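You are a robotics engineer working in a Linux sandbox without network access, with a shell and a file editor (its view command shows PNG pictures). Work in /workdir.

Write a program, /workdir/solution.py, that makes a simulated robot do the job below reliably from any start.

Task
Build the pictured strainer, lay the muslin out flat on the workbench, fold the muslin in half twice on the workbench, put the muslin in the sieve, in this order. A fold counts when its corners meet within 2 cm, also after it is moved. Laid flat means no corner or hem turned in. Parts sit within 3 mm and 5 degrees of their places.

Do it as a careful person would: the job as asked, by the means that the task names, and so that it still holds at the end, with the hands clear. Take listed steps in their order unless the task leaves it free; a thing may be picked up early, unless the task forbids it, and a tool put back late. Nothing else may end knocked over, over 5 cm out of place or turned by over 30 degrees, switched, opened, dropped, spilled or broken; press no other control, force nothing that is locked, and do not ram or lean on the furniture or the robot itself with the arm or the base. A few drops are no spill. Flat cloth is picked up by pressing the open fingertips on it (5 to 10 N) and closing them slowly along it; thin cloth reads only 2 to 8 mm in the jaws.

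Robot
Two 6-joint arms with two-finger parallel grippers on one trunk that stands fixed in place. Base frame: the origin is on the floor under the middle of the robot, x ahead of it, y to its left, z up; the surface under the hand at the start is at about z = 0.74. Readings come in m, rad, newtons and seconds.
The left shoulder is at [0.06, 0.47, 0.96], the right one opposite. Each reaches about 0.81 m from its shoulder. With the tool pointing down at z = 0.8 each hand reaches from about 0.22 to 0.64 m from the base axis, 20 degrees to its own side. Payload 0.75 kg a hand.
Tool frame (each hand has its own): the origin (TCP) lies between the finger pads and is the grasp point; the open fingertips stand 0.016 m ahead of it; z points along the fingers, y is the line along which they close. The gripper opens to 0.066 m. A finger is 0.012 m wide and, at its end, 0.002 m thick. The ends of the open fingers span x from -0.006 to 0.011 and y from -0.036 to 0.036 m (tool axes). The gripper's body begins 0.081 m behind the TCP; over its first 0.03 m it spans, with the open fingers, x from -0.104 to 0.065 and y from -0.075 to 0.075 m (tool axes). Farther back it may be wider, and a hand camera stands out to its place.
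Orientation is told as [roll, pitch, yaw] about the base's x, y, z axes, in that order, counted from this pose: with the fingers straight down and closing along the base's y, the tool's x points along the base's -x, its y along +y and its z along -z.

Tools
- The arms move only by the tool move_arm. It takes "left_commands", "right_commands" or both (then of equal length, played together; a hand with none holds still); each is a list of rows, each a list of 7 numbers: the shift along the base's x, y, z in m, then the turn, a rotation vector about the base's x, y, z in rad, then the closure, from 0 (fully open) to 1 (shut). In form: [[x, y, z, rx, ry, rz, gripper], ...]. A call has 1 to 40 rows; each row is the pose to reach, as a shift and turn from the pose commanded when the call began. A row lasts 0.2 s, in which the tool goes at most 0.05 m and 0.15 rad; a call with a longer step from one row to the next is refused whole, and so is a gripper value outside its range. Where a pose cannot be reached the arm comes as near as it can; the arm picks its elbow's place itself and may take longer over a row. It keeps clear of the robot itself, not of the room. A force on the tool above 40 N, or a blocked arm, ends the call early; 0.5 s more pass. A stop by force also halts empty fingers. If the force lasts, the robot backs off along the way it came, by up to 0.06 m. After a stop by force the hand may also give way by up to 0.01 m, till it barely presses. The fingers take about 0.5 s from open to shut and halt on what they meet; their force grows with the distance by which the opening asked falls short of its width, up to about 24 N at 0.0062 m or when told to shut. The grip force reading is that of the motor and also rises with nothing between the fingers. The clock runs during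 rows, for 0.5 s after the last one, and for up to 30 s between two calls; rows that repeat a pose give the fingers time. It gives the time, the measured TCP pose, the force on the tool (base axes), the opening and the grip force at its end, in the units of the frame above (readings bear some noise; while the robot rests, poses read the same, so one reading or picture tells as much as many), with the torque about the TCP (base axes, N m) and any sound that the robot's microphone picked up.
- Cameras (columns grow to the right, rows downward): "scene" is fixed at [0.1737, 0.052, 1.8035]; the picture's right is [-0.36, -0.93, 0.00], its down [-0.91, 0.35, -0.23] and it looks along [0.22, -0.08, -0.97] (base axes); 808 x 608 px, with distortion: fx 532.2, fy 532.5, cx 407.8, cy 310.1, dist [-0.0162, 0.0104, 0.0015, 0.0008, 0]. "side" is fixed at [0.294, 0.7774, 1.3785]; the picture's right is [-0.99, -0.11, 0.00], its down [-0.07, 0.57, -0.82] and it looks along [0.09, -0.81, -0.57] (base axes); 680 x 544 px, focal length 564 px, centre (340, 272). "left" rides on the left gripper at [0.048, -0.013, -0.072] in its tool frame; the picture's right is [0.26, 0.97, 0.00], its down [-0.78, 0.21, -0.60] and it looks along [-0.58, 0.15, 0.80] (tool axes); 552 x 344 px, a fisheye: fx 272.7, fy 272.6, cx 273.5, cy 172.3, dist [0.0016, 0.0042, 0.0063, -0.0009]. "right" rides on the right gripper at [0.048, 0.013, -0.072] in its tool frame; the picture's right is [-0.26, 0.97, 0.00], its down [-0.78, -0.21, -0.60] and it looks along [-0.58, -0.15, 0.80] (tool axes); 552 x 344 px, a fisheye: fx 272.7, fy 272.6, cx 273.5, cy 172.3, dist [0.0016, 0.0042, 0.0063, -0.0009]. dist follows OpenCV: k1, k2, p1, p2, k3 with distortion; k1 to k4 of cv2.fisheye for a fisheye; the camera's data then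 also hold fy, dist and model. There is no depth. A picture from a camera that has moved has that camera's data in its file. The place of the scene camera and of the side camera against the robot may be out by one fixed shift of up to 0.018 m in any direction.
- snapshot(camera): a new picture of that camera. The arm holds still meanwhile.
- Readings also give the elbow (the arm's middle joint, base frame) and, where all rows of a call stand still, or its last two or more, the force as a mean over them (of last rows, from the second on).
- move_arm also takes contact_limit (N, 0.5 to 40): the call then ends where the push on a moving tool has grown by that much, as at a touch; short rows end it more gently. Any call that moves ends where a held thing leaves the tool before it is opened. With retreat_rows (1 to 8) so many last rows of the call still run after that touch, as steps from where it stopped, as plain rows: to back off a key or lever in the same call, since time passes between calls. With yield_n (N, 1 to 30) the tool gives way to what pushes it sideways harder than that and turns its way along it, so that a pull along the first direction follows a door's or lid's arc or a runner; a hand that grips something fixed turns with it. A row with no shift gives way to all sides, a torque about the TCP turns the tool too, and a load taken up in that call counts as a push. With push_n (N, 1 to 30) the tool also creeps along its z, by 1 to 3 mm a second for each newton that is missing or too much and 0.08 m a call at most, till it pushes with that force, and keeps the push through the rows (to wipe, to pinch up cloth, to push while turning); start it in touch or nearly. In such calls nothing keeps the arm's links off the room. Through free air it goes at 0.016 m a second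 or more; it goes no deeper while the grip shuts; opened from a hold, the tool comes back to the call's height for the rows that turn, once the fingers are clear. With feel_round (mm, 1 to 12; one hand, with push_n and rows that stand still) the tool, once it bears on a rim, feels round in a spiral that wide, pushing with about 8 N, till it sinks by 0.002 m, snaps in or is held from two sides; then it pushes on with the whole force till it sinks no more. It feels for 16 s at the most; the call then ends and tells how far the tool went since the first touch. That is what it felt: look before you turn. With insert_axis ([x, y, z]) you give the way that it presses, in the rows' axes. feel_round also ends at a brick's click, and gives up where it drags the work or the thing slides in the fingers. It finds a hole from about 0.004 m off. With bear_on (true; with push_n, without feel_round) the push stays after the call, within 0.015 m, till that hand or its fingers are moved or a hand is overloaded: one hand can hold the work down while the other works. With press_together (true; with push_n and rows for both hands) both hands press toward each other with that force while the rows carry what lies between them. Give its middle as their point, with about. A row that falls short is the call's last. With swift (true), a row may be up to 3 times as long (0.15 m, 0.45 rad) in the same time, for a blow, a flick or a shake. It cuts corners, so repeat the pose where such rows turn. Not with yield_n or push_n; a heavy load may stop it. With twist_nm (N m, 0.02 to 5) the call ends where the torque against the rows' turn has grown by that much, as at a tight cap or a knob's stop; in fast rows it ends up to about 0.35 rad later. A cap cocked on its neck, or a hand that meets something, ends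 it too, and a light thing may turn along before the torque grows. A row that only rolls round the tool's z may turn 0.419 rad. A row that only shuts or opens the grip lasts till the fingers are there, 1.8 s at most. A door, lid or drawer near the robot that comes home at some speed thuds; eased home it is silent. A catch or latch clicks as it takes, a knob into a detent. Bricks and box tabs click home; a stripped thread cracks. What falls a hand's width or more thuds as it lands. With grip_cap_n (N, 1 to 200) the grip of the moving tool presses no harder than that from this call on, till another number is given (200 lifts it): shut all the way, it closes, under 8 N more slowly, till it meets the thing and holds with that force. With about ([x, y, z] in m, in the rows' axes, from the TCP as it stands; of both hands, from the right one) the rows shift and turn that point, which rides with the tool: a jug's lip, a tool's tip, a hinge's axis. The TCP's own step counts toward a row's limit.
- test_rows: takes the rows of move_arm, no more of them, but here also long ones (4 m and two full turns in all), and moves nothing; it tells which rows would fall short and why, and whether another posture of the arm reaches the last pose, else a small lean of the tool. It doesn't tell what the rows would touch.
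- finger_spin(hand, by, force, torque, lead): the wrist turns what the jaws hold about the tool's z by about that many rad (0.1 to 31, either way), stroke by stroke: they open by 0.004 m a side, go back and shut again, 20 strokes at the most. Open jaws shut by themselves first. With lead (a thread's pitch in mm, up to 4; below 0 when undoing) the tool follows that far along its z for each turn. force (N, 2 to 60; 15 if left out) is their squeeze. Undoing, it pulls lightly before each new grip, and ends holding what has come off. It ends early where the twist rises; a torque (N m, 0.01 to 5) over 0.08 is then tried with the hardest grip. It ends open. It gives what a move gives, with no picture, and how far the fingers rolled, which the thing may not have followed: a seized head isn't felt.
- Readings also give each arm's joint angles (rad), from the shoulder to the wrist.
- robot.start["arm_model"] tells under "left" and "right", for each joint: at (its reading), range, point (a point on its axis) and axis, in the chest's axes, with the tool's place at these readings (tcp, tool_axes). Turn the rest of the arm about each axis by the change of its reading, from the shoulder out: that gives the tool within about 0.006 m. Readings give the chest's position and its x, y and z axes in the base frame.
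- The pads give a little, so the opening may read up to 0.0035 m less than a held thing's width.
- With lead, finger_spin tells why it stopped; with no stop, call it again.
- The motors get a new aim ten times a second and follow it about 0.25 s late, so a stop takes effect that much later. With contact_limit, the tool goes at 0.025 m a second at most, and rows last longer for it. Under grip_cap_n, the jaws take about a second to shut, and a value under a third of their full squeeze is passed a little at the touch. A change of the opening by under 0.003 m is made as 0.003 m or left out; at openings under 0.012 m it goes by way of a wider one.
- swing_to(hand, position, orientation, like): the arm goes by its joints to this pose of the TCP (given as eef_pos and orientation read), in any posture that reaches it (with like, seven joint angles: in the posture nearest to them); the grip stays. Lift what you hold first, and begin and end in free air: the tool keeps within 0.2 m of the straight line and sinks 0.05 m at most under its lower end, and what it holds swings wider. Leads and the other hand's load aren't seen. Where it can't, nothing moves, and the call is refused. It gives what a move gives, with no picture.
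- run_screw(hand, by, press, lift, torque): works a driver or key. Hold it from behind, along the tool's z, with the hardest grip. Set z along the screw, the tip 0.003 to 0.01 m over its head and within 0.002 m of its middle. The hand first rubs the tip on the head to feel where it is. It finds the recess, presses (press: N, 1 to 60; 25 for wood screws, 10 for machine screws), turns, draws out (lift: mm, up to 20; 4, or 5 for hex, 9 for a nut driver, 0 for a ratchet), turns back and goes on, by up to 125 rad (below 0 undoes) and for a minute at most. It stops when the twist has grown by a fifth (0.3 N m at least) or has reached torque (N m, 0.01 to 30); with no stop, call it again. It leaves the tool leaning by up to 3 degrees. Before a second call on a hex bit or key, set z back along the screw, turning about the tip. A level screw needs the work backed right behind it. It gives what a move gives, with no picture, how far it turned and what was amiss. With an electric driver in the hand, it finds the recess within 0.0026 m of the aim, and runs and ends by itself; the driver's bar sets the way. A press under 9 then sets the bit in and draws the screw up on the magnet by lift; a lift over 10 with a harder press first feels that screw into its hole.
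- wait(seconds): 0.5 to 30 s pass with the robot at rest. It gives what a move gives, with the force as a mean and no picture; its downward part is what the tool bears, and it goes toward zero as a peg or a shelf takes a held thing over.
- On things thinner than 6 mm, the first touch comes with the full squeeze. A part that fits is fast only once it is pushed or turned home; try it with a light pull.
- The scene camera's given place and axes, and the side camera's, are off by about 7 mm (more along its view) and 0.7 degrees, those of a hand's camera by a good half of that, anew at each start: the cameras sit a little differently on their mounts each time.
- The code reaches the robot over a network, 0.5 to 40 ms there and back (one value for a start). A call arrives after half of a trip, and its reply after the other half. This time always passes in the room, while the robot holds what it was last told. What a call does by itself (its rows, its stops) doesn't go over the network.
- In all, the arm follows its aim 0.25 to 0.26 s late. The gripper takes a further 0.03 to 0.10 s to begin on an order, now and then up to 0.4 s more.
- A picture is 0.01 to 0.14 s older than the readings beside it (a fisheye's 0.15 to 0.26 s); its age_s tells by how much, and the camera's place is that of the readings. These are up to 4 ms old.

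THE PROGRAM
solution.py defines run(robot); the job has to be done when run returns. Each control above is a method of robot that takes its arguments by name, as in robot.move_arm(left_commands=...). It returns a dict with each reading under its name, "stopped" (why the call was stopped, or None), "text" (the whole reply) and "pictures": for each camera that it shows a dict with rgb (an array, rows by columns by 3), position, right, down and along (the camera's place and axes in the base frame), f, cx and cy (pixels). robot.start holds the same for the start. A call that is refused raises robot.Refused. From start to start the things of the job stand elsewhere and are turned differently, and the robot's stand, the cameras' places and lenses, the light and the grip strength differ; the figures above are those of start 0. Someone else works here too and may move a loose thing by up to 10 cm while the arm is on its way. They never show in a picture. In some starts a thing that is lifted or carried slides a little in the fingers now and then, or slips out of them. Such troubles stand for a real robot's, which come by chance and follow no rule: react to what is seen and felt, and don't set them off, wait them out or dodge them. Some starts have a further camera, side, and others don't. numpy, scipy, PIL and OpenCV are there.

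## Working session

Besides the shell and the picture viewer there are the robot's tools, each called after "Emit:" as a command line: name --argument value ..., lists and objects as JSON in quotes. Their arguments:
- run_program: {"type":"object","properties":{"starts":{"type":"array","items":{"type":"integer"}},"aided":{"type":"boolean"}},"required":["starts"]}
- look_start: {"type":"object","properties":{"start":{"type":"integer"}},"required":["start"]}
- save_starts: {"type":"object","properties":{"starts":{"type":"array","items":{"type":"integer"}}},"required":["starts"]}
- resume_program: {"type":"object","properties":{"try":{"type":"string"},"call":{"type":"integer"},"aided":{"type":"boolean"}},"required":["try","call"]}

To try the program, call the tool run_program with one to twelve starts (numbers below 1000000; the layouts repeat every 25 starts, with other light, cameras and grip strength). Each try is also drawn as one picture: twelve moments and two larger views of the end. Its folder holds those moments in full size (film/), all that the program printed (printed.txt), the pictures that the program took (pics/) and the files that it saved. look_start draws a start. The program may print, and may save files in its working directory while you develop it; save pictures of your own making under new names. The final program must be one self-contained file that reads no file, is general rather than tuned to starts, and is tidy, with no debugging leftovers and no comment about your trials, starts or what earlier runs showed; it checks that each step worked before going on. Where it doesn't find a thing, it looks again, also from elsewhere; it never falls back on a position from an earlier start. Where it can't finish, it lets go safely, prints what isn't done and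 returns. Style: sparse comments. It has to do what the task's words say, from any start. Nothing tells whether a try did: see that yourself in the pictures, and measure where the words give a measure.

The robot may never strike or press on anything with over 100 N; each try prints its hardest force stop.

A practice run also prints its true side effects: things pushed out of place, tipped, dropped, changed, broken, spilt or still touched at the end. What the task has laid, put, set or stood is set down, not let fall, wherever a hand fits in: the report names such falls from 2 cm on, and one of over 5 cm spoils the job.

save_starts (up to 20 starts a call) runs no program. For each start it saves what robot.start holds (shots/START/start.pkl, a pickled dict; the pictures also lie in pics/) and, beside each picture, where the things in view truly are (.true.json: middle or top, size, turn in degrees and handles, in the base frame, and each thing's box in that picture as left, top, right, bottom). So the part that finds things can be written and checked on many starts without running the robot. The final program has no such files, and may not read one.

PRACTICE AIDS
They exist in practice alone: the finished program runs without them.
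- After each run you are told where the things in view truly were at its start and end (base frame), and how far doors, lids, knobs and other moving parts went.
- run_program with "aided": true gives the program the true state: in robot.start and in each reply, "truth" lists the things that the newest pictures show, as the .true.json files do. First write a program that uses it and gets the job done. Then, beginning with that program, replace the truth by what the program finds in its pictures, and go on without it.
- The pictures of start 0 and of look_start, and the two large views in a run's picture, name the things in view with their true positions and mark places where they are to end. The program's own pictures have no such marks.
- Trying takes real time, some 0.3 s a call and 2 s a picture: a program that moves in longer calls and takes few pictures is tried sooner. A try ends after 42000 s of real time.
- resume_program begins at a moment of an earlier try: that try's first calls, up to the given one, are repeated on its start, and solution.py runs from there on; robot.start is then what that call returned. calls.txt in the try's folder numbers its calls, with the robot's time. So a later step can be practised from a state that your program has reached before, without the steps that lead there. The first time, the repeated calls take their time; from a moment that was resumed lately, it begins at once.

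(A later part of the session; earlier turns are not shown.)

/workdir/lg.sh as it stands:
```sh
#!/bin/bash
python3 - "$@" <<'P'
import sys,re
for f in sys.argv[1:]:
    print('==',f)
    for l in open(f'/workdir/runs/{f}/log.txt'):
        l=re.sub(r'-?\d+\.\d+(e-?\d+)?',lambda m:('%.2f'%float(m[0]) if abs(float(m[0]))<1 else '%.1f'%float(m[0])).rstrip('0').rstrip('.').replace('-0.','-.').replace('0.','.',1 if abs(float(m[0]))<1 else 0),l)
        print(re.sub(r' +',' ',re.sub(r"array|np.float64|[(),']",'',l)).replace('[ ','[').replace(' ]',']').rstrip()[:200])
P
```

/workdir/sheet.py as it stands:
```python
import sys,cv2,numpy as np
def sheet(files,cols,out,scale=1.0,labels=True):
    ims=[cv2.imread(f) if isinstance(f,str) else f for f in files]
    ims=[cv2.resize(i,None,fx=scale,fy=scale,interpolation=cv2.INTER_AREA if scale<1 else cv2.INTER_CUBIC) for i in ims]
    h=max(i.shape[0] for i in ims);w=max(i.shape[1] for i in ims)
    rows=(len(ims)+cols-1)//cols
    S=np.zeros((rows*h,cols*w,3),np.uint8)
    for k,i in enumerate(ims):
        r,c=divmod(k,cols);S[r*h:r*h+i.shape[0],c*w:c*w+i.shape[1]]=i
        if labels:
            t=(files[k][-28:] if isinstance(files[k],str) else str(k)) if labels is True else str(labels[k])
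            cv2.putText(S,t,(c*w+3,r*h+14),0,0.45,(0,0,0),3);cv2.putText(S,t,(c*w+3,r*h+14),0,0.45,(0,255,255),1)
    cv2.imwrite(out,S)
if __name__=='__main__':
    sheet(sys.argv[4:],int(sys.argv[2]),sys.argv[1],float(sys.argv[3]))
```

```bash
cd /workdir && cat src/dev.py src/exp12.py src/exp13.py src/fold_old.py
```

```text
import pickle, os
np.set_printoptions(linewidth=200, suppress=True, precision=4)
LOG=[]
KNOWN={}
def print(*a):
    with open('log.txt','a') as f: f.write(' '.join(str(x) for x in a)+'\n')
def note_truth(T):
    legs=[t for t in T if t['name']=='bamboo leg']
    if legs: KNOWN['legs']=legs
    KNOWN.update({t['name']:t for t in T[::-1]})
_look=Rig.look
def look(self,arm=None,tag=''):
    name=arm.name if arm else 'scene'
    r=self.robot.snapshot(camera=name);T=r.get('truth') or []
    if not KNOWN: note_truth(self.robot.start.get('truth') or [])
    note_truth(T)
    view=View(r['pictures'][name])
    if arm: view.pose=arm.pose@arm.mount
    elif self.scene_pose is not None: view.pose=self.scene_pose
    import sys
    tag=tag or sys._getframe(1).f_code.co_name
    LOG.append(1);view.number=len(LOG);view.truth=T
    state={a.name:dict(pose=a.pose,q=a.q,errors=a.errors,mount=a.mount,width=a.width) for a in self.arms}
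    pickle.dump((name,tag,dict(r['pictures'][name],pose=view.pose,state=state,calls=CALLS[0]),T),open('snap%03d.pkl'%len(LOG),'wb'))
    return view
Rig.look=look
def side(rig,tag=''):
    try: r=rig.robot.snapshot(camera='side')
    except rig.robot.Refused: return
    LOG.append(1);pickle.dump(('side',tag,r['pictures']['side'],r.get('truth') or []),open('snap%03d.pkl'%len(LOG),'wb'))
CALLS=[0]
_take=Rig.take
def take(self,reply):
    self.clock=reply['clock']
    import re,sys
    where=[]
    fr=sys._getframe(1)
    while fr: where.append(fr.f_code.co_name);fr=fr.f_back
    where='<'.join(w for w in where if w not in('send','play','move','go','travel','run','<module>'))[:28]
    if reply['stopped']: print('   STOP',round(reply['clock'],1),where,reply['stopped'][8:70])
    for m in re.findall(r'(\w+) hand out of reach[^(]*\(([^)]*)',reply['text']): print('   SHORT',round(reply['clock'],1),where,m[0],m[1][:70])
    return _take(self,reply)
Rig.take=take
def save_state(job,name='state.pkl'):
    pickle.dump(dict(arms={a.name:(a.errors,a.mount,a.nominal) for a in job.rig.arms},scene=job.rig.scene_pose,stand=job.stand,board=job.board,known=KNOWN),open(name,'wb'))
def load_state(job,name):
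    d=pickle.load(open(name,'rb'))
    for a in job.rig.arms: a.errors,a.mount,a.nominal=d['arms'][a.name]
    job.rig.scene_pose,job.stand,job.board=d['scene'],d['stand'],d['board'];KNOWN.update(d['known'])
def true_stand():
    s=KNOWN['drip stand'];return level([*s['centre'][:2],np.radians(s['yaw']+90)],BOARD)
def dev_leg(b,view,corner):
    if 'legs' not in KNOWN: return ''
    S=true_stand();want=np.array([corner[0]*.0875,corner[1]*.0875,SOCKET_FLOOR+LEG/2])
    d,t=min(((apply(inv(S),t['centre'])-want,t['tilt']) for t in KNOWN['legs']),key=lambda x:norm(x[0]))
    return 'TRUE',(d*1000).round(1),t
def dev_sieve(b,view):
    t=[t for t in view.truth if t['name']=='sieve' and 'centre' in t]
    if not t: return ''
    t=t[0];S=true_stand()
    return 'TRUE',(apply(inv(S),t['centre'])*1000).round(1),t['tilt'],wrap(t['yaw']-KNOWN['drip stand']['yaw'],90),t['foot_top_z']

def start_no():
    import re
    return int(re.search(r'start(\d+)',os.getcwd())[1])
def quick(job):
    name=f'/workdir/states/{start_no()}.pkl'
    if os.path.exists(name): load_state(job,name);job.park()
    else: job.calibrate();save_state(job)
def mus():
    m=KNOWN['muslin'];return np.array(m['own_corners']),m.get('lies_open')
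def report(f,tag):
    c,o=mus();print(tag,round(f.rig.clock),'open',o,*[(a.name[0],(norm(c-a.tip)*1000).round(),round(a.width*1000,1)) for a in f.rig.arms if a.width<0.02],'sides',(norm(c-np.roll(c,1,0))*1000).round())
def true_corners(f):
    G=f.job.stand@inv(true_stand());c=apply(G,mus()[0]);c[:,2]=mus()[0][:,2];return c
def true_corner(f,patch,k):
    c=true_corners(f)[:,:2];p=c[k]
    near=[x for x in patch.corners(0.015,0.4) if norm(x.p-p)<0.02]
    if near: return min(near,key=lambda x:norm(x.p-p))
    i=np.argmin(norm(patch.rim-p))
    return Corner(patch.rim[i] if norm(patch.rim[i]-p)<0.025 else p,unit(patch.middle-p))
def try_build(job):
    job.calibrate();save_state(job)
    b=Builder(job)
    try: b.legs();b.sieve()
    except Failure as e:
        print('FAIL',e);job.rig.jaws({a:0.06 for a in job.rig.arms});job.park()
    save_state(job,'built.pkl')
    print('end',job.rig.clock)
def mm(x): return np.round(np.asarray(x)*1000).astype(int)

def release(f,arms,kind):
    rig=f.rig;P={a:a.pose for a in arms};E={a:unit(at(P[a][:2,1]*np.sign(P[a][:2,1]@f.e[a][:2]),0.0)) for a in arms}
    def rows(track,press=None):
        rig.play({a:[shifted(P[a],-o*E[a]+z*UP) for o,z,w in track] for a in arms},{a:[1-w/GAPE for o,z,w in track] for a in arms},
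                 None if press is None else {a:-np.array(press)[:,None]*UP for a in arms},gain=0)
    if kind=='open': rows([(.004,0,.024),(.008,0,.024),(.008,0,.024),(.012,.01,.024),(.015,.04,.024)])

def roll_off(f,ends,inward,lean=0.75):
    rig=f.rig;W={}
    for a in ends:
        y=yaw_and_tilt(a.pose)[0];n=inward[a];y=y+wrap(heading(n)-np.pi/2-y,np.pi)
        W[a]=Wish(at(ends[a],BENCH+0.012),y,lean*n)
    P=f.hands.stances(W)
    print('roll',[(a.name[0],round(yaw_and_tilt(T)[0]-W[a].yaw,2),round(yaw_and_tilt(T)[1]@inward[a],2)) for a,T in P.items()])
    rig.move({a:[T] for a,T in P.items()},0.03)
    rig.jaws({a:0.014 for a in P},2)
    rig.move({a:[shifted(T,at(-0.025*inward[a],0.004)),shifted(T,at(-0.03*inward[a],0.04))] for a,T in P.items()},0.02)

def flatten(f,kind):
    L,R=f.rig.arms
    for it in range(3):
        patch=f.see('state');report(f,'state')
        if mus()[1]>0.88: return True
        c=true_corners(f)[:,:2]
        a=int(np.argmin(norm(c-f.home))) if it else 2
        b=min(((a+1)%4,(a-1)%4),key=lambda k:f.local(c[k])@[1,0.5]) if it else 3
        cs={L:true_corner(f,patch,a),R:true_corner(f,patch,b)}
        for depth in (0.026,0.032,0.038):
            held=f.pinch(cs,f.ahead,depth,follow=0.0,roll=0.04)
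            print('  pinch',[(x.name[0],round(x.width*1000,1),mm(f.pinched[x])) for x in cs])
            cs={x:k for x,k in cs.items() if x not in held}
            if not cs: break
            release(f,list(cs),'open')
        ends={L:f.home,R:f.home-(f.side-0.018)*f.leftward}
        f.lay(ends,-f.ahead,f.side-0.012,height=0.015)
        if kind=='roll': roll_off(f,ends,{L:unit(f.ahead-f.leftward),R:unit(f.ahead+f.leftward)})
        else: release(f,(L,R),'open')
        f.rig.move({x:[shifted(x.pose,0.01*UP)] for x in (L,R)},grip=0.0)
        nums=[f.rig.look(x,'laid').number for x in (L,R)]
        f.withdraw(L,R);f.see('x');print('LAID',kind,nums,mm(mus()[0][[a,b],2]-BENCH))
    f.see('state');report(f,'state')
    return mus()[1]>0.8

VARS=[(.032,.006,1,0),(.032,.006,0,0),(.032,.006,-1,0),(.022,.008,0,.06),(.022,.008,1,.06),(.04,-.008,0,0),(.032,.006,1,.06),(.032,.006,0,.06)]
def run(robot):
    job=Job(robot);rig=job.rig;n=[16,20,14,11,5,2].index(start_no())
    quick(job)
    f=Folder(job);L,R=rig.arms
    f.home=f.world([-0.185,-0.2])
    f.withdraw(L,R)
    if not flatten(f,['roll','open'][n%2]): return
    spots=[(2,0),(3,0),(2,.5),(1,.5),(0,.5),(2,.25),(1,.72),(2,.75),(1,.28),(0,.72),(0,.28),(2,0),(3,0)]
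    for i,(k,t) in enumerate(spots):
        patch=f.see('cycle');c=true_corners(f)[:,:2]
        loc=f.local(c);c=c[[int(np.argmax(loc@d)) for d in ([-1,1],[-1,-1],[1,-1],[1,1])]]
        a,b=c[k],c[(k+1)%4];p=a+t*(b-a);nn=toward(heading(b-a)+np.pi/2) if t else unit(c[k-2]-a)
        corner=Corner(patch.rim[np.argmin(norm(patch.rim-p)+(3*np.abs((patch.rim-p)@unit(b-a)) if t else 0))],nn)
        v=(i+3*n)%8;depth,spare,follow,roll=VARS[v]
        try: f.pinch({R:corner},None,depth,spare,follow,7.0,roll,look=t==0)
        except Failure as e: print('skip',i);continue
        w=R.width;P=R.pose
        rig.go(R,shifted(P,0.025*UP),step=0.015);w2=R.width;num=rig.look(R,'pinched').number
        rig.go(R,shifted(P,0.004*UP-(1-follow)*0*f.e[R]+(1-follow)*(depth+spare)/2*f.e[R]),step=0.015)
        release(f,[R],'open');rig.look(R,'after')
        print('CYC',v,'corner' if t==0 else 'hem',round(w*1000,1),round(w2*1000,1),mm(f.pinched[R]),num)
        f.withdraw(R)

def run(robot):
    rig=Rig(robot);L,R=rig.arms;rng=np.random.default_rng(start_no())
    hands=Hands(rig,np.zeros((0,3)))
    A={L:hands.stance(L,np.array([.38,.15,1.0]),-1.2,np.array([0,-.4]))[0],R:hands.stance(R,np.array([.38,-.25,1.0]),.6,np.array([0,.3]))[0]}
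    rig.move({a:[T] for a,T in A.items()})
    for a,T in A.items(): rig.swing(a,T)
    out=[]
    for i in range(260):
        c=np.array([rng.uniform(.36,.46),rng.uniform(-.12,0),1.0]);d=rng.uniform(.06,.24);a=rng.uniform(-1.7,0)
        P={}
        try:
            for arm,p in ((L,c),(R,c+at(d*toward(a),rng.uniform(-.03,.03)))):
                yaw=arm.bearing(p)+rng.uniform(-1,1)*(1 if arm is L else 2.2)
                P[arm]=hands.stance(arm,p,yaw,rng.uniform(0,.7)*toward(arm.bearing(p)+rng.uniform(-.7,.7)))[0]
        except Failure: continue
        rows={}
        for arm,T in P.items():
            C=shifted(T,-T[:3,:3]@PAD)
            rows[arm.name+'_commands']=[[*map(float,(C-arm.aim)[:3,3]),*map(float,rotvec(C[:3,:3]@arm.aim[:3,:3].T)),1.0]]
        try: t=robot.test_rows(**rows)['text']
        except robot.Refused as e: t='REFUSED '+str(e)
        out.append((L.ik(P[L]),R.ik(P[R]),t))
    pickle.dump(out,open('probe.pkl','wb'))
    def show(tag,r): print(tag,r['text'][:420].replace('\n',' | '),'\n   L',L.told[:3,3],'R',R.told[:3,3])
    show('base',rig.wait(.5))
    show('together',rig.take(robot.move_arm(left_commands=[[0,-.04*k,0,0,0,0,1] for k in range(1,11)])))
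    show('back',rig.take(robot.move_arm(left_commands=[[0,.04*k,0,0,0,0,1] for k in range(1,11)])))
    show('far',rig.take(robot.move_arm(right_commands=[[.04*k,0,0,0,0,0,1] for k in range(1,11)])))
    show('back',rig.take(robot.move_arm(right_commands=[[-.04*k,0,0,0,0,0,1] for k in range(1,6)])))
    print(list(rig.wait(.5)))


INSET = 0.008


class Folder:
    def __init__(self, job):
        self.job, self.rig = job, job.rig
        self.left, self.right = job.rig.arms
        self.bench = job.board @ inv(BOARD_FROM_STAND)
        self.yaw = heading(self.bench[:, 0])
        self.ahead, self.leftward = self.bench[:2, 0], self.bench[:2, 1]
        self.plan = Plan(self.bench[:2, 3] + [-0.34, -0.66], self.bench[:2, 3] + [0.28, -0.02], 0.001)
        self.near, self.far, self.edge, self.end = -0.232, 0.17, -0.12, -0.55
        u, w = self.local(self.plan.grid()).transpose(2, 0, 1)
        self.zone = (u > self.near) & (u < self.far) & (w < self.edge) & (w > self.end)
        self.hands = Hands(self.rig, self.obstacles())
        self.side = SIDE
        self.home = self.choose_home()

    def world(self, uw):
        return apply(self.bench, at(uw, 0.0))[..., :2]

    def local(self, xy):
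        return apply(inv(self.bench), at(xy, 0.0))[..., :2]

    def obstacles(self):
        tall = SEAT - BOARD + SIEVE_TALL
        strainer = [square(SIEVE, z, STEP, n=16).points for z in (tall, tall - 0.024, tall - 0.048, 0.02)]
        strainer += [[[a * 0.1, b * 0.1, z] for a in (-1, 1) for b in (-1, 1) for z in np.arange(0.03, 0.11, 0.015)]]
        around = [line([self.near, self.end, 0.045], [self.far, self.end, 0.045], UP, STEP, 30).points,
                  line([-0.18, -0.06, 0.012], [-0.18, 0.18, 0.012], UP, STEP, 16).points]
        around += [line([self.far + 0.02 + 0.3 * z, self.end, z], [self.far + 0.02 + 0.3 * z, 0.1, z], UP, STEP, 40).points for z in (0.05, 0.12, 0.19, 0.26)]
        trunk = line([0.16, -0.7, 0.83], [0.16, 0.3, 0.83], UP, STEP, 60).points
        return np.vstack([apply(self.job.stand, np.vstack(strainer)), apply(self.bench, np.vstack(around)), trunk])

    def choose_home(self):
        """Where the muslin's near left corner is to lie, so that both hands get to their places."""
        u, w = np.meshgrid(np.arange(self.near + 0.018, -0.16, 0.004), np.arange(self.end + self.side + 0.06, self.edge - 0.022, 0.004))
        A = self.world(np.stack([u, w], -1).reshape(-1, 2))
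        needs = ((self.left, 0, 0.72), (self.left, self.side * self.ahead, 0.8), (self.left, -0.5 * self.side * self.leftward, 0.775),
                 (self.right, self.side * self.ahead, 0.7))
        spare = np.min([reach - norm(A + d - arm.shoulder[:2]) for arm, d, reach in needs], 0)
        return A[np.argmax(np.minimum(spare, 0.01) - 0.1 * norm(A - self.world([-0.19, -0.19])))]

    def see(self, tag=''):
        view = self.rig.look(None, tag)
        mask = (self.plan.draw(view, BENCH + 0.003, creamy(view)) > 0.5) & self.zone
        mask = cv2.morphologyEx(mask.astype(np.uint8), cv2.MORPH_OPEN, np.ones((3, 3), np.uint8))
        labels, n = ndimage.label(mask)
        if n == 0:
            return None
        return Patch(self.plan, ndimage.binary_fill_holes(labels == 1 + np.argmax(np.bincount(labels.ravel())[1:])))

    def see_corner(self, arm, corner):
        """The corner as the hand's camera shows it from close above, or None."""
        view, plan = self.rig.look(arm, 'above'), Plan(corner.p - 0.06, corner.p + 0.06, 0.0005)
        blind = plan.draw(view, BENCH + 0.002, 1 - fingers(view)) == 0
        mask = (plan.draw(view, BENCH + 0.002, creamy(view)) > 0.5) & ~blind
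        labels, n = ndimage.label(cv2.morphologyEx(mask.astype(np.uint8), cv2.MORPH_OPEN, np.ones((3, 3), np.uint8)))
        if n == 0:
            return None
        patch = Patch(plan, labels == 1 + np.argmax(np.bincount(labels.ravel())[1:]))
        room = ndimage.distance_transform_edt(~blind) * plan.step
        found = [c for c in patch.corners(0.012, 0.4) if norm(c.p - corner.p) < 0.02 and c.inward @ corner.inward > 0.5
                 and sample(room.astype(np.float32), plan.cell(c.p)[None, None])[0, 0] > 0.002]
        best = min(found, key=lambda c: norm(c.p - corner.p) - 0.01 * c.turn, default=None)
        return best and Corner(best.p, unit(best.inward + corner.inward), corner.turn, corner.trueness)

    def posture(self, arm, xy, height, closing=None, level=False):
        """A pose with the fingertips over a place, closing along a direction if it can, and leaning away from the other hand."""
        bearing = arm.bearing(xy)
        facing = heading(toward(bearing) - 0.5 * arm.side * self.leftward)
        yaw = bearing if closing is None else facing + wrap(heading(closing) - np.pi / 2 - facing, np.pi)
        tilt = 0.45 * toward(yaw)
        return self.hands.stance(arm, at(xy, BENCH + height), yaw, tilt, level)[0]

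    def grasp(self, arm, corner, closing, depth):
        """Pose for pinching a corner with the outer finger just off it, and the closing line's direction into the cloth."""
        n = corner.inward
        closing = toward(arm.bearing(corner.p) + np.pi / 2) if closing is None else closing
        closing = toward(heading(n) + np.clip(wrap(heading(closing) - heading(n), np.pi), -0.8, 0.8))
        T = self.posture(arm, corner.p + 0.013 * n, 0, closing, True)
        e = T[:2, 1] * np.sign(T[:2, 1] @ n + 1e-9)
        share = min(e @ n / 0.7, 1)
        p = corner.p + (0.017 - 0.008 * share + depth) * n + 0.006 * share * e
        return shifted(T, at(p - apply(T, [0, 0, TIP])[:2], 0.0)), share * e

    def pinch(self, corners, closing=None, depth=0.0, follow=1.0):
        """Pinches a corner with each hand; gives the hands that hold cloth."""
        rig, gap = self.rig, 0.034 + 1.5 * depth
        grasps = {arm: self.grasp(arm, c, closing, depth) for arm, c in corners.items()}
        over = {arm: shifted(T, 0.035 * UP - 0.025 * at(T[:2, 2], 0.0)) for arm, (T, _) in grasps.items()}
        self.hands.travel({arm: ([at(arm.tip, max(arm.tip[2], BENCH + 0.06)), at(T[:2, 3], BENCH + 0.08)], T) for arm, T in over.items()}, 0.048, grip=0.0)
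        for arm, corner in corners.items():
            seen = self.see_corner(arm, corner)
            print('   corner', arm.name, seen and (seen.p - corner.p) * 1000, round(corner.turn, 2), round(corner.trueness, 2), 'ang', round(np.degrees(np.arccos(min(abs(grasps[arm][0][:2, 1] @ corner.inward), 1)))))
            grasps[arm] = self.grasp(arm, seen or corner, closing, depth)
        rig.move({arm: [shifted(T, 0.02 * UP), shifted(T, 0.004 * UP)] for arm, (T, _) in grasps.items()}, 0.02, grip=1 - gap / GAPE)
        push = np.r_[0, 0.5, np.ones(9), 0.3][:, None] * -7.0 * UP
        shut = np.r_[0, 0, 0, np.linspace(0, 1, 7)[1:], 1, 1, 1]
        rig.play({arm: [shifted(T, at(follow * s * gap / 2 * e, 0.0)) for s in shut] for arm, (T, e) in grasps.items()},
                 {arm: 1 - (1 - shut) * gap / GAPE for arm in grasps}, {arm: push for arm in grasps})
        if any(arm.grip < 1 for arm in grasps):
            rig.jaws({arm: 0 for arm in grasps}, 2)
        print('   pinch', [(arm.name, round(arm.width * 1000, 1), (arm.p - T[:3, 3]) * 1000) for arm, (T, _) in grasps.items()])
        for arm in grasps: rig.look(arm, 'pinched')
        return [arm for arm in grasps if arm.width > 0.0008]

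    def take(self, corners, closing=None, depth=0.0):
        for more in (0.0, 0.004, 0.009):
            held = self.pinch(corners, closing, depth + more, 1.0 if more == 0 else 0.3)
            corners = {arm: c for arm, c in corners.items() if arm not in held}
            if not corners:
                return True
            self.let_go(*corners)
        return False

    def let_go(self, *arms):
        self.rig.jaws({arm: 0.018 for arm in arms}, 2)
        self.rig.move({arm: [shifted(arm.pose, 0.012 * UP), shifted(arm.pose, 0.06 * UP - 0.03 * at(arm.pose[:2, 2], 0.0))] for arm in arms}, 0.025)

    def withdraw(self, *arms):
        spots = {self.left: self.world([-0.27, 0.02]), self.right: self.world([-0.17, -0.6])}
        self.hands.travel({arm: ([at(arm.tip, max(arm.tip[2], BENCH + 0.1))], self.posture(arm, spots[arm], 0.24)) for arm in arms}, 0.048)

    def lead(self, starts, way, track, closing, step=0.04, **options):
        """Leads each hand along a track of distances from its start along a way, and heights."""
        routes = {}
        for arm, p in starts.items():
            places = [at(p + d * way, BENCH + h) for d, h in track]
            routes[arm] = places[:-1], self.posture(arm, places[-1][:2], track[-1][1], closing)
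        return self.hands.travel(routes, step, **options)

    def hoist(self, places, height, closing):
        """Lifts the held cloth to hang over some places, and lets it come to rest."""
        routes = {arm: ([at(arm.tip, BENCH + 0.03), at(0.7 * arm.tip[:2] + 0.3 * p, BENCH + 0.75 * height)], self.posture(arm, p, height, closing))
                  for arm, p in places.items()}
        self.hands.travel(routes, 0.035, rest=3)
        return all(arm.width > 0.0008 for arm in places)

    def lay(self, ends, way, length, drag=0.03):
        """Draws hanging cloth out on the bench along a way, until the hands are at their ends."""
        if not self.hoist({arm: p - (length + drag) * way for arm, p in ends.items()}, length + 0.025, way):
            return False
        self.see('hang');side(self.rig);report(self, 'hang')
        self.lead(ends, way, [(-length - drag + 0.01, length + 0.003), (-length + 0.015, length - 0.025), (-0.3 * length, 0.33 * length),
                              (-0.02, 0.015), (0, 0.004)], way, 0.03)
        return all(arm.width > 0.0008 for arm in ends)

    def drape(self, ends, way, length, thickness):
        """Lays the lower half of hanging cloth from the ends along a way, and the upper half back on it."""
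        if not self.hoist({arm: p - 0.005 * way for arm, p in ends.items()}, length + 0.02, way):
            return False
        self.see('hang');side(self.rig);report(self, 'hang')
        half = length / 2
        self.lead(ends, way, [(0.0, length), (0.025, length - 0.02), (half + 0.008, half - 0.004)], way, 0.025)
        self.see('half');side(self.rig);report(self, 'half')
        print('     hem', (mus()[0][:, :2] - ends[self.left]) @ np.array([way, way[::-1] * [1, -1]]).T * 1000)
        self.lead(ends, way, [(0.6 * half, 0.65 * half), (0.02, 0.022), (INSET, thickness + 0.003)], way, 0.025)
        return all(arm.width > 0.0008 for arm in ends)

    def box_corners(self, patch):
        """Corners of a folded or flat cloth: near left, near right, far right, far left."""
        box = patch.box()
        box = np.roll(box, -np.argmax(box @ (self.leftward - self.ahead)), 0)
        out = []
        for k, p in enumerate(box):
            inward = unit(unit(box[k - 1] - p) + unit(box[(k + 1) % 4] - p))
            out.append(Corner(patch.rim[np.argmin(patch.rim @ inward)], inward))
        return out, box

    def flatness(self, patch):
        corners, box = self.box_corners(patch)
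        sides = norm(box - np.roll(box, 1, 0))
        return patch.area / self.side ** 2, sides[:2], norm(box - [c.p for c in corners])

    def bring_home(self, corner):
        """Lays the cloth out from a corner at the left hand's place."""
        way = -toward(self.yaw - 0.9)
        if self.take({self.right: corner}):
            self.lay({self.right: self.home}, way, 1.38 * self.side, 0.02)
        self.let_go(self.right)
        self.withdraw(self.right)

    def spread(self, first, second):
        span = max(self.side - 2 * INSET, min(norm(first.p - second.p) - 0.025, 1.3 * self.side))
        if self.take({self.left: first, self.right: second}):
            self.lay({self.left: self.home, self.right: self.home - span * self.leftward}, -self.ahead, self.side - 0.01)
        report(self, 'laid')
        self.let_go(self.left, self.right)
        self.withdraw(self.left, self.right)
```

```bash
cd /workdir && cat src/build.py && cat show.py && ls runs | tail -30
```

```text
RACK = [(-0.126, w) for w in (-0.15, -0.09, -0.03, 0.03)]
SEAT = BOARD + 0.111
DEPTH = SOCKET_TOP - SOCKET_FLOOR
CORNERS = ((1, -1), (1, 1), (-1, -1), (-1, 1))
GRIP = 0.053
LEVEL = [0.01, 0.01, 0.0015, 0.006, 0.006, 0.05]
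RING = Outline.join([circle(DEPTH * UP, 0.0111, RISE, 48), circle(DEPTH * UP, 0.0168, STEP, 48)])


def leaning(p, yaw, lean):
    return frame(spin(2, yaw) @ spin(1, -lean) @ DOWN, p)


def strain_at(arm, T, rise):
    """How awkward it is for an arm to work at a pose and above it: stretched out, or with its wrist nearly straight."""
    cost = 0.0
    for P in (T, shifted(T, rise * UP)):
        q = arm.ik(P)
        if not arm.reaches(P, 0.03) or q[4] < 0.33:
            return np.inf
        cost = max(cost, 0.7 * (0.95 - q[2]), 0.5 * (0.6 - q[4]))
    return cost


def plumb(T, p):
    """T stood upright at p by the least turn."""
    axis = np.cross(T[:3, 2], UP)
    return frame(rot(unit(axis) * np.arcsin(min(norm(axis), 1))) @ T[:3, :3], p)


def sieve_hull(T):
    return apply(T, np.vstack([square(SIEVE, z, STEP).points for z in (0, SIEVE_TALL)]))


class Builder:
    def __init__(self, job):
        self.job, self.rig = job, job.rig
        self.planted, self.loose = [], [apply(job.board, [*slot, 0]) for slot in RACK]

    def socket(self, corner):
        return apply(self.job.stand, [corner[0] * SOCKET, corner[1] * SOCKET, SOCKET_FLOOR])

    def behind_legs(self, view, hidden):
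        for corner in self.planted:
            cover(view, leg_hull(frame(np.eye(3), self.socket(corner))), hidden)
        return hidden

    def see_held_leg(self, view, arm, held):
        """The leg's pose in the hand, where it may have slid or pivoted about the closing line."""
        across = unit(np.cross([0, 1, 0], held[:3, 2]))
        leg = arm.pose @ frame(np.column_stack([across, np.cross(held[:3, 2], across), held[:3, 2]]), held[:3, 3])
        fits = []
        for shift, slide, pivot in ((0.002, 0.007, 0.04), (0.007, 0.025, 0.3)):
            fits.append(fit_leg(view, leg, inv(held)[2, 3], (shift, 0.002), slide, (0.04, pivot)))
            if fits[0][1] > 0.8:
                break
        leg, seen = fits[0] if fits[-1][1] < fits[0][1] + 0.1 else fits[-1]
        return inv(arm.pose) @ leg, seen

    def see_socket(self, view, corner, hidden, span):
        """Where the hand's camera has a socket's floor, or None."""
        grid = [(span, 0.002), (span, 0.002), FIXED, FIXED, FIXED, (4 * span, 0.012)]
        stand, seen = settle_on(view, STAND_EDGES, self.job.stand, LEVEL, grid, self.behind_legs(view, hidden))
        if seen > 0.4:
            self.job.stand, span = level(flat(stand), BOARD), 0.001
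        else:
            stand = self.job.stand
        floor = frame(np.eye(3), apply(stand, [corner[0] * SOCKET, corner[1] * SOCKET, SOCKET_FLOOR]))
        floor, seen = settle_on(view, RING, floor, [0.003] * 2 + [1e-5] * 4, [(span, 0.0005)] * 2 + [FIXED] * 4, hidden, (3, 2))
        return floor[:3, 3] if seen > 0.35 else None, seen

    def things(self, but=None):
        """Points on the legs that stand about."""
        feet = [self.socket(c) for c in self.planted] + [p for p in self.loose if p is not but]
        return np.reshape([p + z * UP for p in feet for z in (0.04, 0.06, 0.08, 0.1, 0.115)], (-1, 3))

    def best_yaw(self, arm, foot, lean, things):
        """Cost and yaw of the best way to have a leaning hand round a leg that stands at a place."""
        ways = [(np.inf, 0.0)]
        for aside in np.arange(-1.0, 1.01, 0.2):
            T = leaning(foot + GRIP * UP, arm.bearing(foot) + aside, lean)
            cost = strain_at(arm, T, 0.09)
            if np.isfinite(cost):
                room = min(clearance(shifted(T, z * UP), things) for z in (0, 0.02))
                ways.append((cost + 0.2 * abs(aside) + 30 * max(0.02 - room, 0), arm.bearing(foot) + aside))
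        return min(ways)

    def plan_leg(self, corner):
        """Arm, leg, lean and the yaws at both ends for filling a socket."""
        ways = []
        for arm in self.rig.arms:
            for lean in np.arange(0.1, 0.8, 0.08):
                cost, there = self.best_yaw(arm, self.socket(corner), lean, self.things())
                for foot in self.loose * bool(np.isfinite(cost)):
                    more, here = self.best_yaw(arm, foot, lean, self.things(foot))
                    ways.append((cost + 0.5 * more + 0.5 * lean, arm, foot, lean, here, there))
        best = min(ways, key=lambda way: way[0], default=[np.inf])
        if not np.isfinite(best[0]):
            raise Failure('a leg or its socket is out of reach')
        print('corner', corner, best[1].name, round(best[3], 2), self.rig.clock, best[0], best[4] - best[1].bearing(best[2]), best[5] - best[1].bearing(self.socket(corner)))
        return best[1:]

    def take_leg(self, arm, foot, yaw, lean):
        """Grips a standing leg and lifts it; gives its pose in the hand."""
        rig, leg = self.rig, frame(rotz(yaw), foot)
        above = leaning(foot + (LEG + 0.03) * UP, yaw, lean)
        rig.go(arm, shifted(arm.pose, max(above[2, 3] - arm.p[2], 0) * UP), above, step=0.048, grip=0.35)
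        for span in (0.012, 0.004):
            leg, seen = fit_leg(rig.look(arm), leg, 0.0, (span, span), 0.004, (0.0, 0.0), 0.012)
            print('  leg seen', round(seen, 2), (leg[:3, 3] - foot) * 1000)
            if seen < 0.45:
                return None
            grasp = leaning(at(apply(leg, GRIP * UP), foot[2] + GRIP), yaw, lean)
            if apart(arm.pose, grasp)[0] > 0.002:
                rig.go(arm, shifted(grasp, max(arm.p[2] - grasp[2, 3], 0) * UP), grasp, step=0.025)
        rig.jaws({arm: 0}, 3)
        if not 0.014 < arm.width < 0.022:
            return None
        held = inv(arm.pose) @ leg
        held[1, 3] = 0
        rig.go(arm, shifted(arm.pose, 0.025 * UP), step=0.012)
        return held

    def align_leg(self, arm, held, corner):
        """Brings the held leg plumb over a socket; gives its pose in the hand and the pose it is to have."""
        for k in range(8):
            view = self.rig.look(arm)
            if arm.width < 0.014:
                return None
            held, seen = self.see_held_leg(view, arm, held)
            floor, sure = self.see_socket(view, corner, cover(view, leg_hull(arm.pose @ held), fingers(view)), 0.006 if k else 0.012)
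            if floor is None or seen < 0.4:
                print('  lost', seen, sure)
                return None
            leg = plumb(arm.pose @ held, floor)
            off = (arm.pose @ held)[:3, 3] - floor
            print('  hover', view.number, round(seen, 2), round(sure, 2), 'off', off * 1000, 'held', held[:3, 3] * 1000, 'tilt', np.degrees((arm.pose @ held)[:2, 2]), dev_leg(self, view, corner))
            if k == 7 or (norm(off[:2]) < 0.0006 + 0.0001 * k and DEPTH + 0.002 < off[2] < DEPTH + 0.013 and norm((arm.pose @ held)[:2, 2]) < 0.02):
                return held, leg
            self.rig.ease_down(arm, shifted(leg, (DEPTH + 0.008) * UP) @ inv(held))

    def plant_leg(self, arm, held, corner, turn):
        rig = self.rig
        leg = plumb(frame(rotz(turn), np.zeros(3)) @ arm.pose @ held, self.socket(corner))
        clear = BOARD + 0.065 - (arm.pose @ held)[2, 3]
        rig.go(arm, shifted(arm.pose, clear * UP), shifted(leg, 0.06 * UP) @ inv(held), shifted(leg, (DEPTH + 0.016) * UP) @ inv(held), step=0.04)
        for aside in (0.0, 0.0, 0.001, -0.001, 0.0, 0.002, -0.002):
            aligned = self.align_leg(arm, held, corner)
            if aligned is None:
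                return False
            held, leg = aligned
            leg = shifted(leg, aside * at(toward(arm.bearing(arm.p)), 0.0))
            rig.go(arm, shifted(leg, (DEPTH - 0.011) * UP) @ inv(held), step=0.004, gain=0)
            off = (arm.pose @ held)[:3, 3] - leg[:3, 3]
            print('  probe', off * 1000)
            if off[2] < DEPTH - 0.007:
                break
            rig.go(arm, shifted(leg, (DEPTH + 0.016) * UP) @ inv(held), step=0.01)
        else:
            return False
        rig.go(arm, shifted(leg, -0.001 * UP) @ inv(held), step=0.005, gain=0)
        print('  down', ((arm.pose @ held)[:3, 3] - leg[:3, 3]) * 1000)
        rig.jaws({arm: 0.026}, 2)
        rig.jaws({arm: 0.046})
        rig.go(arm, shifted(arm.pose, (BOARD + LEG + 0.03 - arm.p[2]) * UP))
        view = rig.look(arm)
        T, seen = fit_leg(view, leg, 0.0, (0.004, 0.004), 0.025, (0.06, 0.06), DEPTH)
        print('  planted', round(seen, 2), (T[:3, 3] - leg[:3, 3]) * 1000, np.degrees(T[:2, 2]), dev_leg(self, view, corner))
        self.planted.append(corner)
        return True

    def legs(self):
        for corner in CORNERS:
            arm, foot, lean, here, there = self.plan_leg(corner)
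            self.job.park(self.rig.other(arm))
            held = self.take_leg(arm, foot, here, lean)
            self.loose = [p for p in self.loose if p is not foot]
            if held is None or not self.plant_leg(arm, held, corner, there - here):
                raise Failure('leg')

    def see_sieve(self, view, T, grid, sigma, hidden):
        return settle_on(view, sieve_outline(apply(inv(T), view.eye)), T, sigma, grid, hidden, (6, 4, 3, 2))

    def sieve_grips(self, sieve):
        """Ways to carry the sieve by a wall: cost, arm, its pose in the sieve, and the sieve's quarter turns on the legs."""
        seat = shifted(self.job.stand, (SEAT - BOARD) * UP)
        legs = np.array([self.socket(c)[:2] for c in self.planted])
        for arm in self.rig.arms:
            for wall in range(4):
                for yaw in (0, np.pi):
                    local = quarter(wall) @ frame(rotz(yaw), [0, SIEVE - SIEVE_WALL / 2, SIEVE_TALL - 0.003])
                    for k in range(4):
                        ends = [sieve @ local, seat @ quarter(k) @ local]
                        twist = [abs(wrap(heading(T[:, 0]) - arm.bearing(T[:3, 3]))) for T in ends]
                        if max(twist) < 1.4 and norm(legs - ends[0][:2, 3]).min() > 0.11:
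                            for lean in np.arange(0, 0.8, 0.06):
                                hand = leaning(np.zeros(3), 0, lean)
                                cost = 0.5 * strain_at(arm, ends[0] @ hand, 0.15) + strain_at(arm, ends[1] @ hand, 0.05)
                                yield cost + 0.6 * lean + 0.1 * sum(twist) + 0.3 * apart(*ends)[1], arm, local @ hand, k

    def watch(self, arms, sieve, span):
        """Poses of the sieve and the stand from the scene camera and some hands' cameras together."""
        views = [self.rig.look(arm) for arm in arms] + [self.rig.look()]
        masks = [fingers(view) for view in views]
        grid = [(span, 0.002)] * 3 + [(4 * span, 0.015)] * 2 + [FIXED]
        sieve, _ = self.see_sieve(views[0], sieve, grid, [0.005] * 3 + [0.03] * 3, masks[0])
        stand, sights = self.job.stand, []
        for k, (view, mask) in enumerate(zip(views, masks)):
            def eye(x, k=k, view=view):
                return inv(view.pose @ nudge(x[9 + 6 * k:15 + 6 * k]))

            sights += [(view, sieve_outline(apply(inv(sieve), view.eye)), mask, lambda x, eye=eye: eye(x) @ sieve @ nudge(x)),
                       (view, STAND_EDGES, self.behind_legs(view, cover(view, sieve_hull(sieve), mask.copy())),
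                        lambda x, eye=eye: eye(x) @ stand @ level(x[6:9]))]
        sigma = [0.005] * 3 + [0.03] * 3 + [0.003, 0.003, 0.02] + ([0.001] * 3 + [0.003] * 3) * len(arms) + [0.0005] * 6
        x, _, found = refine(sights, np.zeros(len(sigma)), sigma, (6, 4, 3, 2))
        self.job.stand = stand @ level(x[6:9])
        self.counts = [len(f[0]) for f in found]
        self.view = views[-1]
        return sieve @ nudge(x)

    def misplaced(self, sieve):
        """How far each of the sieve's holes is from its place on the legs."""
        seat = shifted(self.job.stand, (SEAT - BOARD) * UP)
        seat = seat @ quarter(round(heading((inv(seat) @ sieve)[:, 0]) / (np.pi / 2)))
        holes = at(np.array(CORNERS) * SOCKET, 0.0)
        E = inv(seat) @ sieve
        print('  watch', self.view.number, self.counts, 'off', (sieve - seat)[:3, 3] * 1000, np.degrees(rotvec(E[:3, :3])), dev_sieve(self, self.view))
        return seat, apply(sieve, holes) - apply(seat, holes)

    def sieve(self):
        rig, job = self.rig, self.job
        job.park()
        sieve, seen = find_sieve(rig.look())
        cost, arm, local, k = min(self.sieve_grips(sieve), key=lambda o: o[0])
        print('sieve', seen, arm.name, cost, local[:3, 3], k, rig.clock)
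        rig.go(arm, shifted(sieve @ local, 0.1 * UP), step=0.048, grip=0.45)
        for span in (0.01, 0.002):
            view = rig.look(arm)
            new, seen = self.see_sieve(view, sieve, [(span, 0.001), (span, 0.001), FIXED, FIXED, FIXED, (3 * span, 0.006)], LEVEL, fingers(view))
            print('  seen', seen, (new - sieve)[:3, 3] * 1000, np.degrees(rotvec(new[:3, :3] @ sieve[:3, :3].T)))
            sieve = new
            if apart(arm.pose, sieve @ local)[0] > 0.0015:
                rig.go(arm, shifted(sieve @ local, max(arm.p[2] - (sieve @ local)[2, 3], 0) * UP), sieve @ local, step=0.025)
        rig.jaws({arm: 0}, 3)
        print('  width', arm.width)
        local = inv(sieve) @ arm.pose
        rig.go(arm, shifted(arm.pose, 0.03 * UP), shifted(arm.pose, 0.16 * UP), step=0.02)
        watcher = rig.other(arm)
        post = peer(watcher, apply(job.stand, [-0.26, 0.2 * watcher.side, 0.26]), apply(job.stand, [0, 0, 0.07]))
        seat = shifted(job.stand, (SEAT - BOARD) * UP) @ quarter(k)
        rig.move({arm: [shifted(seat, 0.048 * UP) @ local], watcher: [post]}, step=0.04)
        for attempt in range(5):
            for i in range(6):
                sieve = self.watch((watcher, arm), arm.pose @ inv(local), 0.008 if attempt + i == 0 else 0.004)
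                seat, off = self.misplaced(sieve)
                local = inv(sieve) @ arm.pose
                if norm(off[:, :2]).max() < 0.0015 + 0.0002 * i and np.ptp(off[:, 2]) < 0.004 and off[:, 2].max() < 0.038:
                    break
                rig.ease_down(arm, shifted(seat, 0.031 * UP) @ local)
            rig.go(arm, shifted(seat, 0.006 * UP) @ local, step=0.005, gain=0)
            sieve = self.watch((watcher, arm), arm.pose @ inv(local), 0.008)
            seat, off = self.misplaced(sieve)
            if off[:, 2].max() < 0.014:
                break
            rig.go(arm, shifted(seat, 0.04 * UP) @ local, step=0.01)
        local = inv(sieve) @ arm.pose
        rig.go(arm, shifted(seat, -0.001 * UP) @ local, step=0.005, gain=0)
        rig.jaws({arm: 0.036}, 2)
        rig.go(arm, shifted(arm.pose, 0.08 * UP))
        self.misplaced(self.watch((watcher, arm), seat, 0.006))
        job.park()
        print('  end', dev_sieve(self, rig.look()), [dev_leg(self, None, c)[1:] for c in CORNERS])
import sys,pickle,glob,cv2,numpy as np
exec(open('/workdir/src/base.py').read())
from sheet import sheet
def load(f):
    return pickle.load(open(f,'rb'))
def muslin(T):
    m=[t for t in T if t['name']=='muslin']
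    return m[0] if m else None
def crop(f,size=320,half=0.26,mark=True):
    cam,tag,pic,T=load(f);v=View(pic);v.pose=pic.get("pose",v.pose);m=muslin(T)
    img=v.rgb[...,::-1].copy()
    if cam in('left','right'):
        s=size/img.shape[0];out=cv2.resize(img,None,fx=s,fy=s)[:, int(116*s):int(116*s)+size].copy()
        P=(v.project(np.array(m['own_corners']))*s-[int(116*s),0]) if m else []
    elif m and m['top_z']<0.86:
        c=np.array(m['centre'][:2]);pl=Plan(c-half,c+half,2*half/size);out=pl.draw(v,0.745,img);P=pl.cell(np.array(m['own_corners']))
    elif m:
        c=np.array(m['centre']);u=v.project(c);r=half*v.f[0]/norm(c-v.eye);s=size/(2*r)
        M=np.array([[s,0,size/2-s*u[0]],[0,s,size/2-s*u[1]]]);out=cv2.warpAffine(img,M,(size,size),flags=cv2.INTER_CUBIC);P=v.project(np.array(m['own_corners']))*s+M[:,2]
    else: out=cv2.resize(img,(size,size));P=[]
    if mark:
        for k,p in enumerate(P): cv2.circle(out,tuple(int(x) for x in np.clip(p,-999,2000)),3,[(0,0,255),(0,160,0),(255,0,0),(255,0,255)][k],1)
    return out,f"{f.split('/')[-2][4:]} {f[-7:-4]} {cam} {tag}"
if __name__=='__main__':
    cols=int(sys.argv[1]);size=int(sys.argv[2]);tags=sys.argv[3].split(',');ims=[];lab=[]
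    for d in sys.argv[4:]:
        for f in sorted(glob.glob(d+'/snap*.pkl')):
            cam,tag,_,_=load(f)
            if tags==['all'] or any(t in cam+':'+tag for t in tags):
                a,b=crop(f,size);ims.append(a);lab.append(b)
    sheet(ims,cols,'/workdir/v/a.png',1.0,lab)
017_start0
017_start1
017_start2
017_start3
018_start1
018_start10
018_start14
018_start16
018_start4
018_start6
018_start8
018_start9
019_start8
020_start8
021_start20
022_start11
022_start13
022_start16
022_start21
022_start24
022_start4
022_start5
022_start8
023_start0
024_start11
024_start14
024_start16
024_start2
024_start20
024_start5
```

View /workdir/start0/pics/000_scene.png

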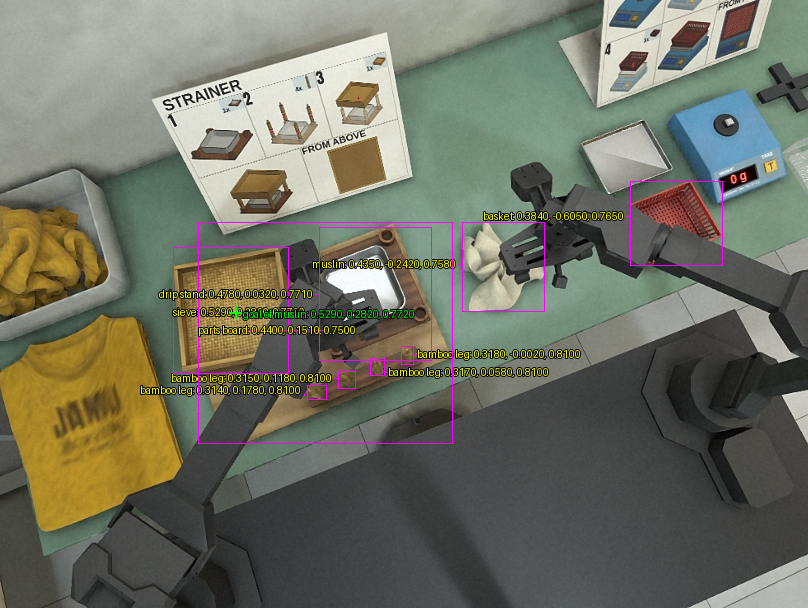

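```bash
cd /workdir && ./lg.sh 024_start16 024_start5 024_start2 | cut -c1-130 | head -70; python3 show.py 6 300 scene:state,scene:hang runs/024_start16 runs/024_start5 runs/024_start2 runs/024_start11
```

```text
== 024_start16
state 7 open .21 sides [132. 83. 110. 156.]
 pinch [l 1.6 [6 -1 4] r 1.6 [5 0 3]]
hang 20 open .11 l [348. 242. 11. 258.] 1.6 r [262. 338. 214. 36.] 1.6 sides [267. 243. 247. 250.]
roll [l 0 .3 r 0 .19]
LAID roll [6 7] [1 5]
state 35 open .94 sides [267. 268. 251. 264.]
CYC 0 corner 0 0 [4 -3 3] 12
 SHORT 56.9 pinch<_run_code<_run_module_ right row 2: joint 2 at its end 1 is at the shoulder
 SHORT 57.6 pinch<_run_code<_run_module_ right row 1: joint 2 at its end 1 is at the shoulder
CYC 1 corner 38 0 [-3 -5 13] 16
 SHORT 75.8 pinch<_run_code<_run_module_ right row 4: joint 2 at its end 1 is at the shoulder
CYC 2 hem 31.7 1.6 [-17 -4 2] 19
CYC 3 hem 8.5 1.6 [5 0 2] 22
CYC 4 hem 1.8 1.8 [-2 -1 2] 25
CYC 5 hem 2.8 1.6 [2 2 3] 28
CYC 6 hem 1.6 1.6 [5 -4 3] 31
 SHORT 153.4 pinch<_run_code<_run_module_ right row 1: joint 2 at its end 1 is at the shoulder
 SHORT 154.1 pinch<_run_code<_run_module_ right row 1: joint 2 at its end 1 is at the shoulder
CYC 7 hem 37.5 0 [-3 -8 24] 34
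CYC 0 hem 1.8 1.8 [4 -2 3] 37
CYC 1 hem 1.8 1.8 [3 1 2] 40
CYC 2 hem 1.6 1.6 [3 3 1] 43
CYC 3 corner 1.4 1.4 [4 2 3] 47
 SHORT 226.1 pinch<_run_code<_run_module_ right row 1: joint 2 at its end 1 is at the shoulder
 SHORT 226.8 pinch<_run_code<_run_module_ right row 1: joint 2 at its end 1 is at the shoulder
 SHORT 230.2 rows<release<_run_code<_run_ right row 1: joint 2 at its end 1 is at the shoulder
CYC 4 corner 30.4 0 [-8 13 22] 51
== 024_start5
state 8 open .21 sides [115. 80. 101. 159.]
 STOP 16.1 pinch<flatten<_run_code<_run in row 7 left hand: the force on the tool passed its limit a
 pinch [l 11 [-6 -1 2] r 9.5 [1 2 0]]
hang 20 open .15 l [334. 206. 11. 237.] 1.6 r [248. 277. 241. 8.] 2 sides [246. 199. 200. 244.]
roll [l 0 .29 r 0 .17]
LAID roll [6 7] [1 22]
state 37 open .89 sides [258. 246. 166. 259.]
CYC 4 corner 1.6 1.6 [3 -1 0] 12
 SHORT 56.5 pinch<_run_code<_run_module_ right row 2: joint 2 at its end 1 is at the shoulder
 SHORT 57.2 pinch<_run_code<_run_module_ right row 1: joint 2 at its end 1 is at the shoulder
CYC 5 corner 31.7 0 [-1 -2 17] 16
CYC 6 hem 1.8 1.8 [1 -1 -1] 19
CYC 7 hem 8.5 2.2 [2 -5 -1] 22
CYC 0 hem 1.6 1.6 [-2 1 0] 25
CYC 1 hem 8.1 2 [2 2 0] 28
CYC 2 hem 1.8 1.8 [2 2 0] 31
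CYC 3 hem 7.7 7.7 [3 0 -1] 34
CYC 4 hem 0 0 [0 -3 1] 37
CYC 5 hem 4.1 2 [3 3 0] 40
CYC 6 hem 1.6 1.6 [0 1 0] 43
CYC 7 corner 1.8 1.6 [1 -2 -1] 47
CYC 0 corner 1.6 1.6 [0 2 -1] 51
== 024_start2
state 7 open .22 sides [144. 70. 111. 174.]
 STOP 15 pinch<flatten<_run_code<_run in row 7 left hand: the held thing left the tool; the comman
 pinch [l 14 [3 -4 2] r 11.9 [1 1 1]]
hang 19 open .13 l [346. 234. 17. 229.] 2.2 r [251. 324. 244. 14.] 1.9 sides [265. 236. 238. 245.]
LAID open [6 7] [10 9]
state 31 open .95 sides [275. 263. 241. 261.]
 STOP 38 pinch<_run_code<_run_module_ in row 8 right hand: the held thing left the tool; the comma
CYC 7 corner 5.4 1.6 [5 -4 1] 12
 SHORT 50 pinch<_run_code<_run_module_ right row 2: joint 2 at its end 1 is at the shoulder
 SHORT 50.7 pinch<_run_code<_run_module_ right row 1: joint 2 at its end 1 is at the shoulder
 SHORT 53.8 rows<release<_run_code<_run_ right row 2: joint 2 at its end 1 is at the shoulder
CYC 0 corner 38.6 0 [10 -15 23] 16
 SHORT 63.1 pinch<_run_code<_run_module_ right row 2: joint 2 at its end 1 is at the shoulder
 SHORT 63.9 pinch<_run_code<_run_module_ right row 1: joint 2 at its end 1 is at the shoulder
CYC 1 hem 38.1 0 [-4 -3 16] 19
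CYC 2 hem 1.6 1.6 [1 2 1] 22
CYC 3 hem 1.6 1.6 [-2 2 1] 25
CYC 4 hem 2.7 1.6 [2 1 2] 28
```

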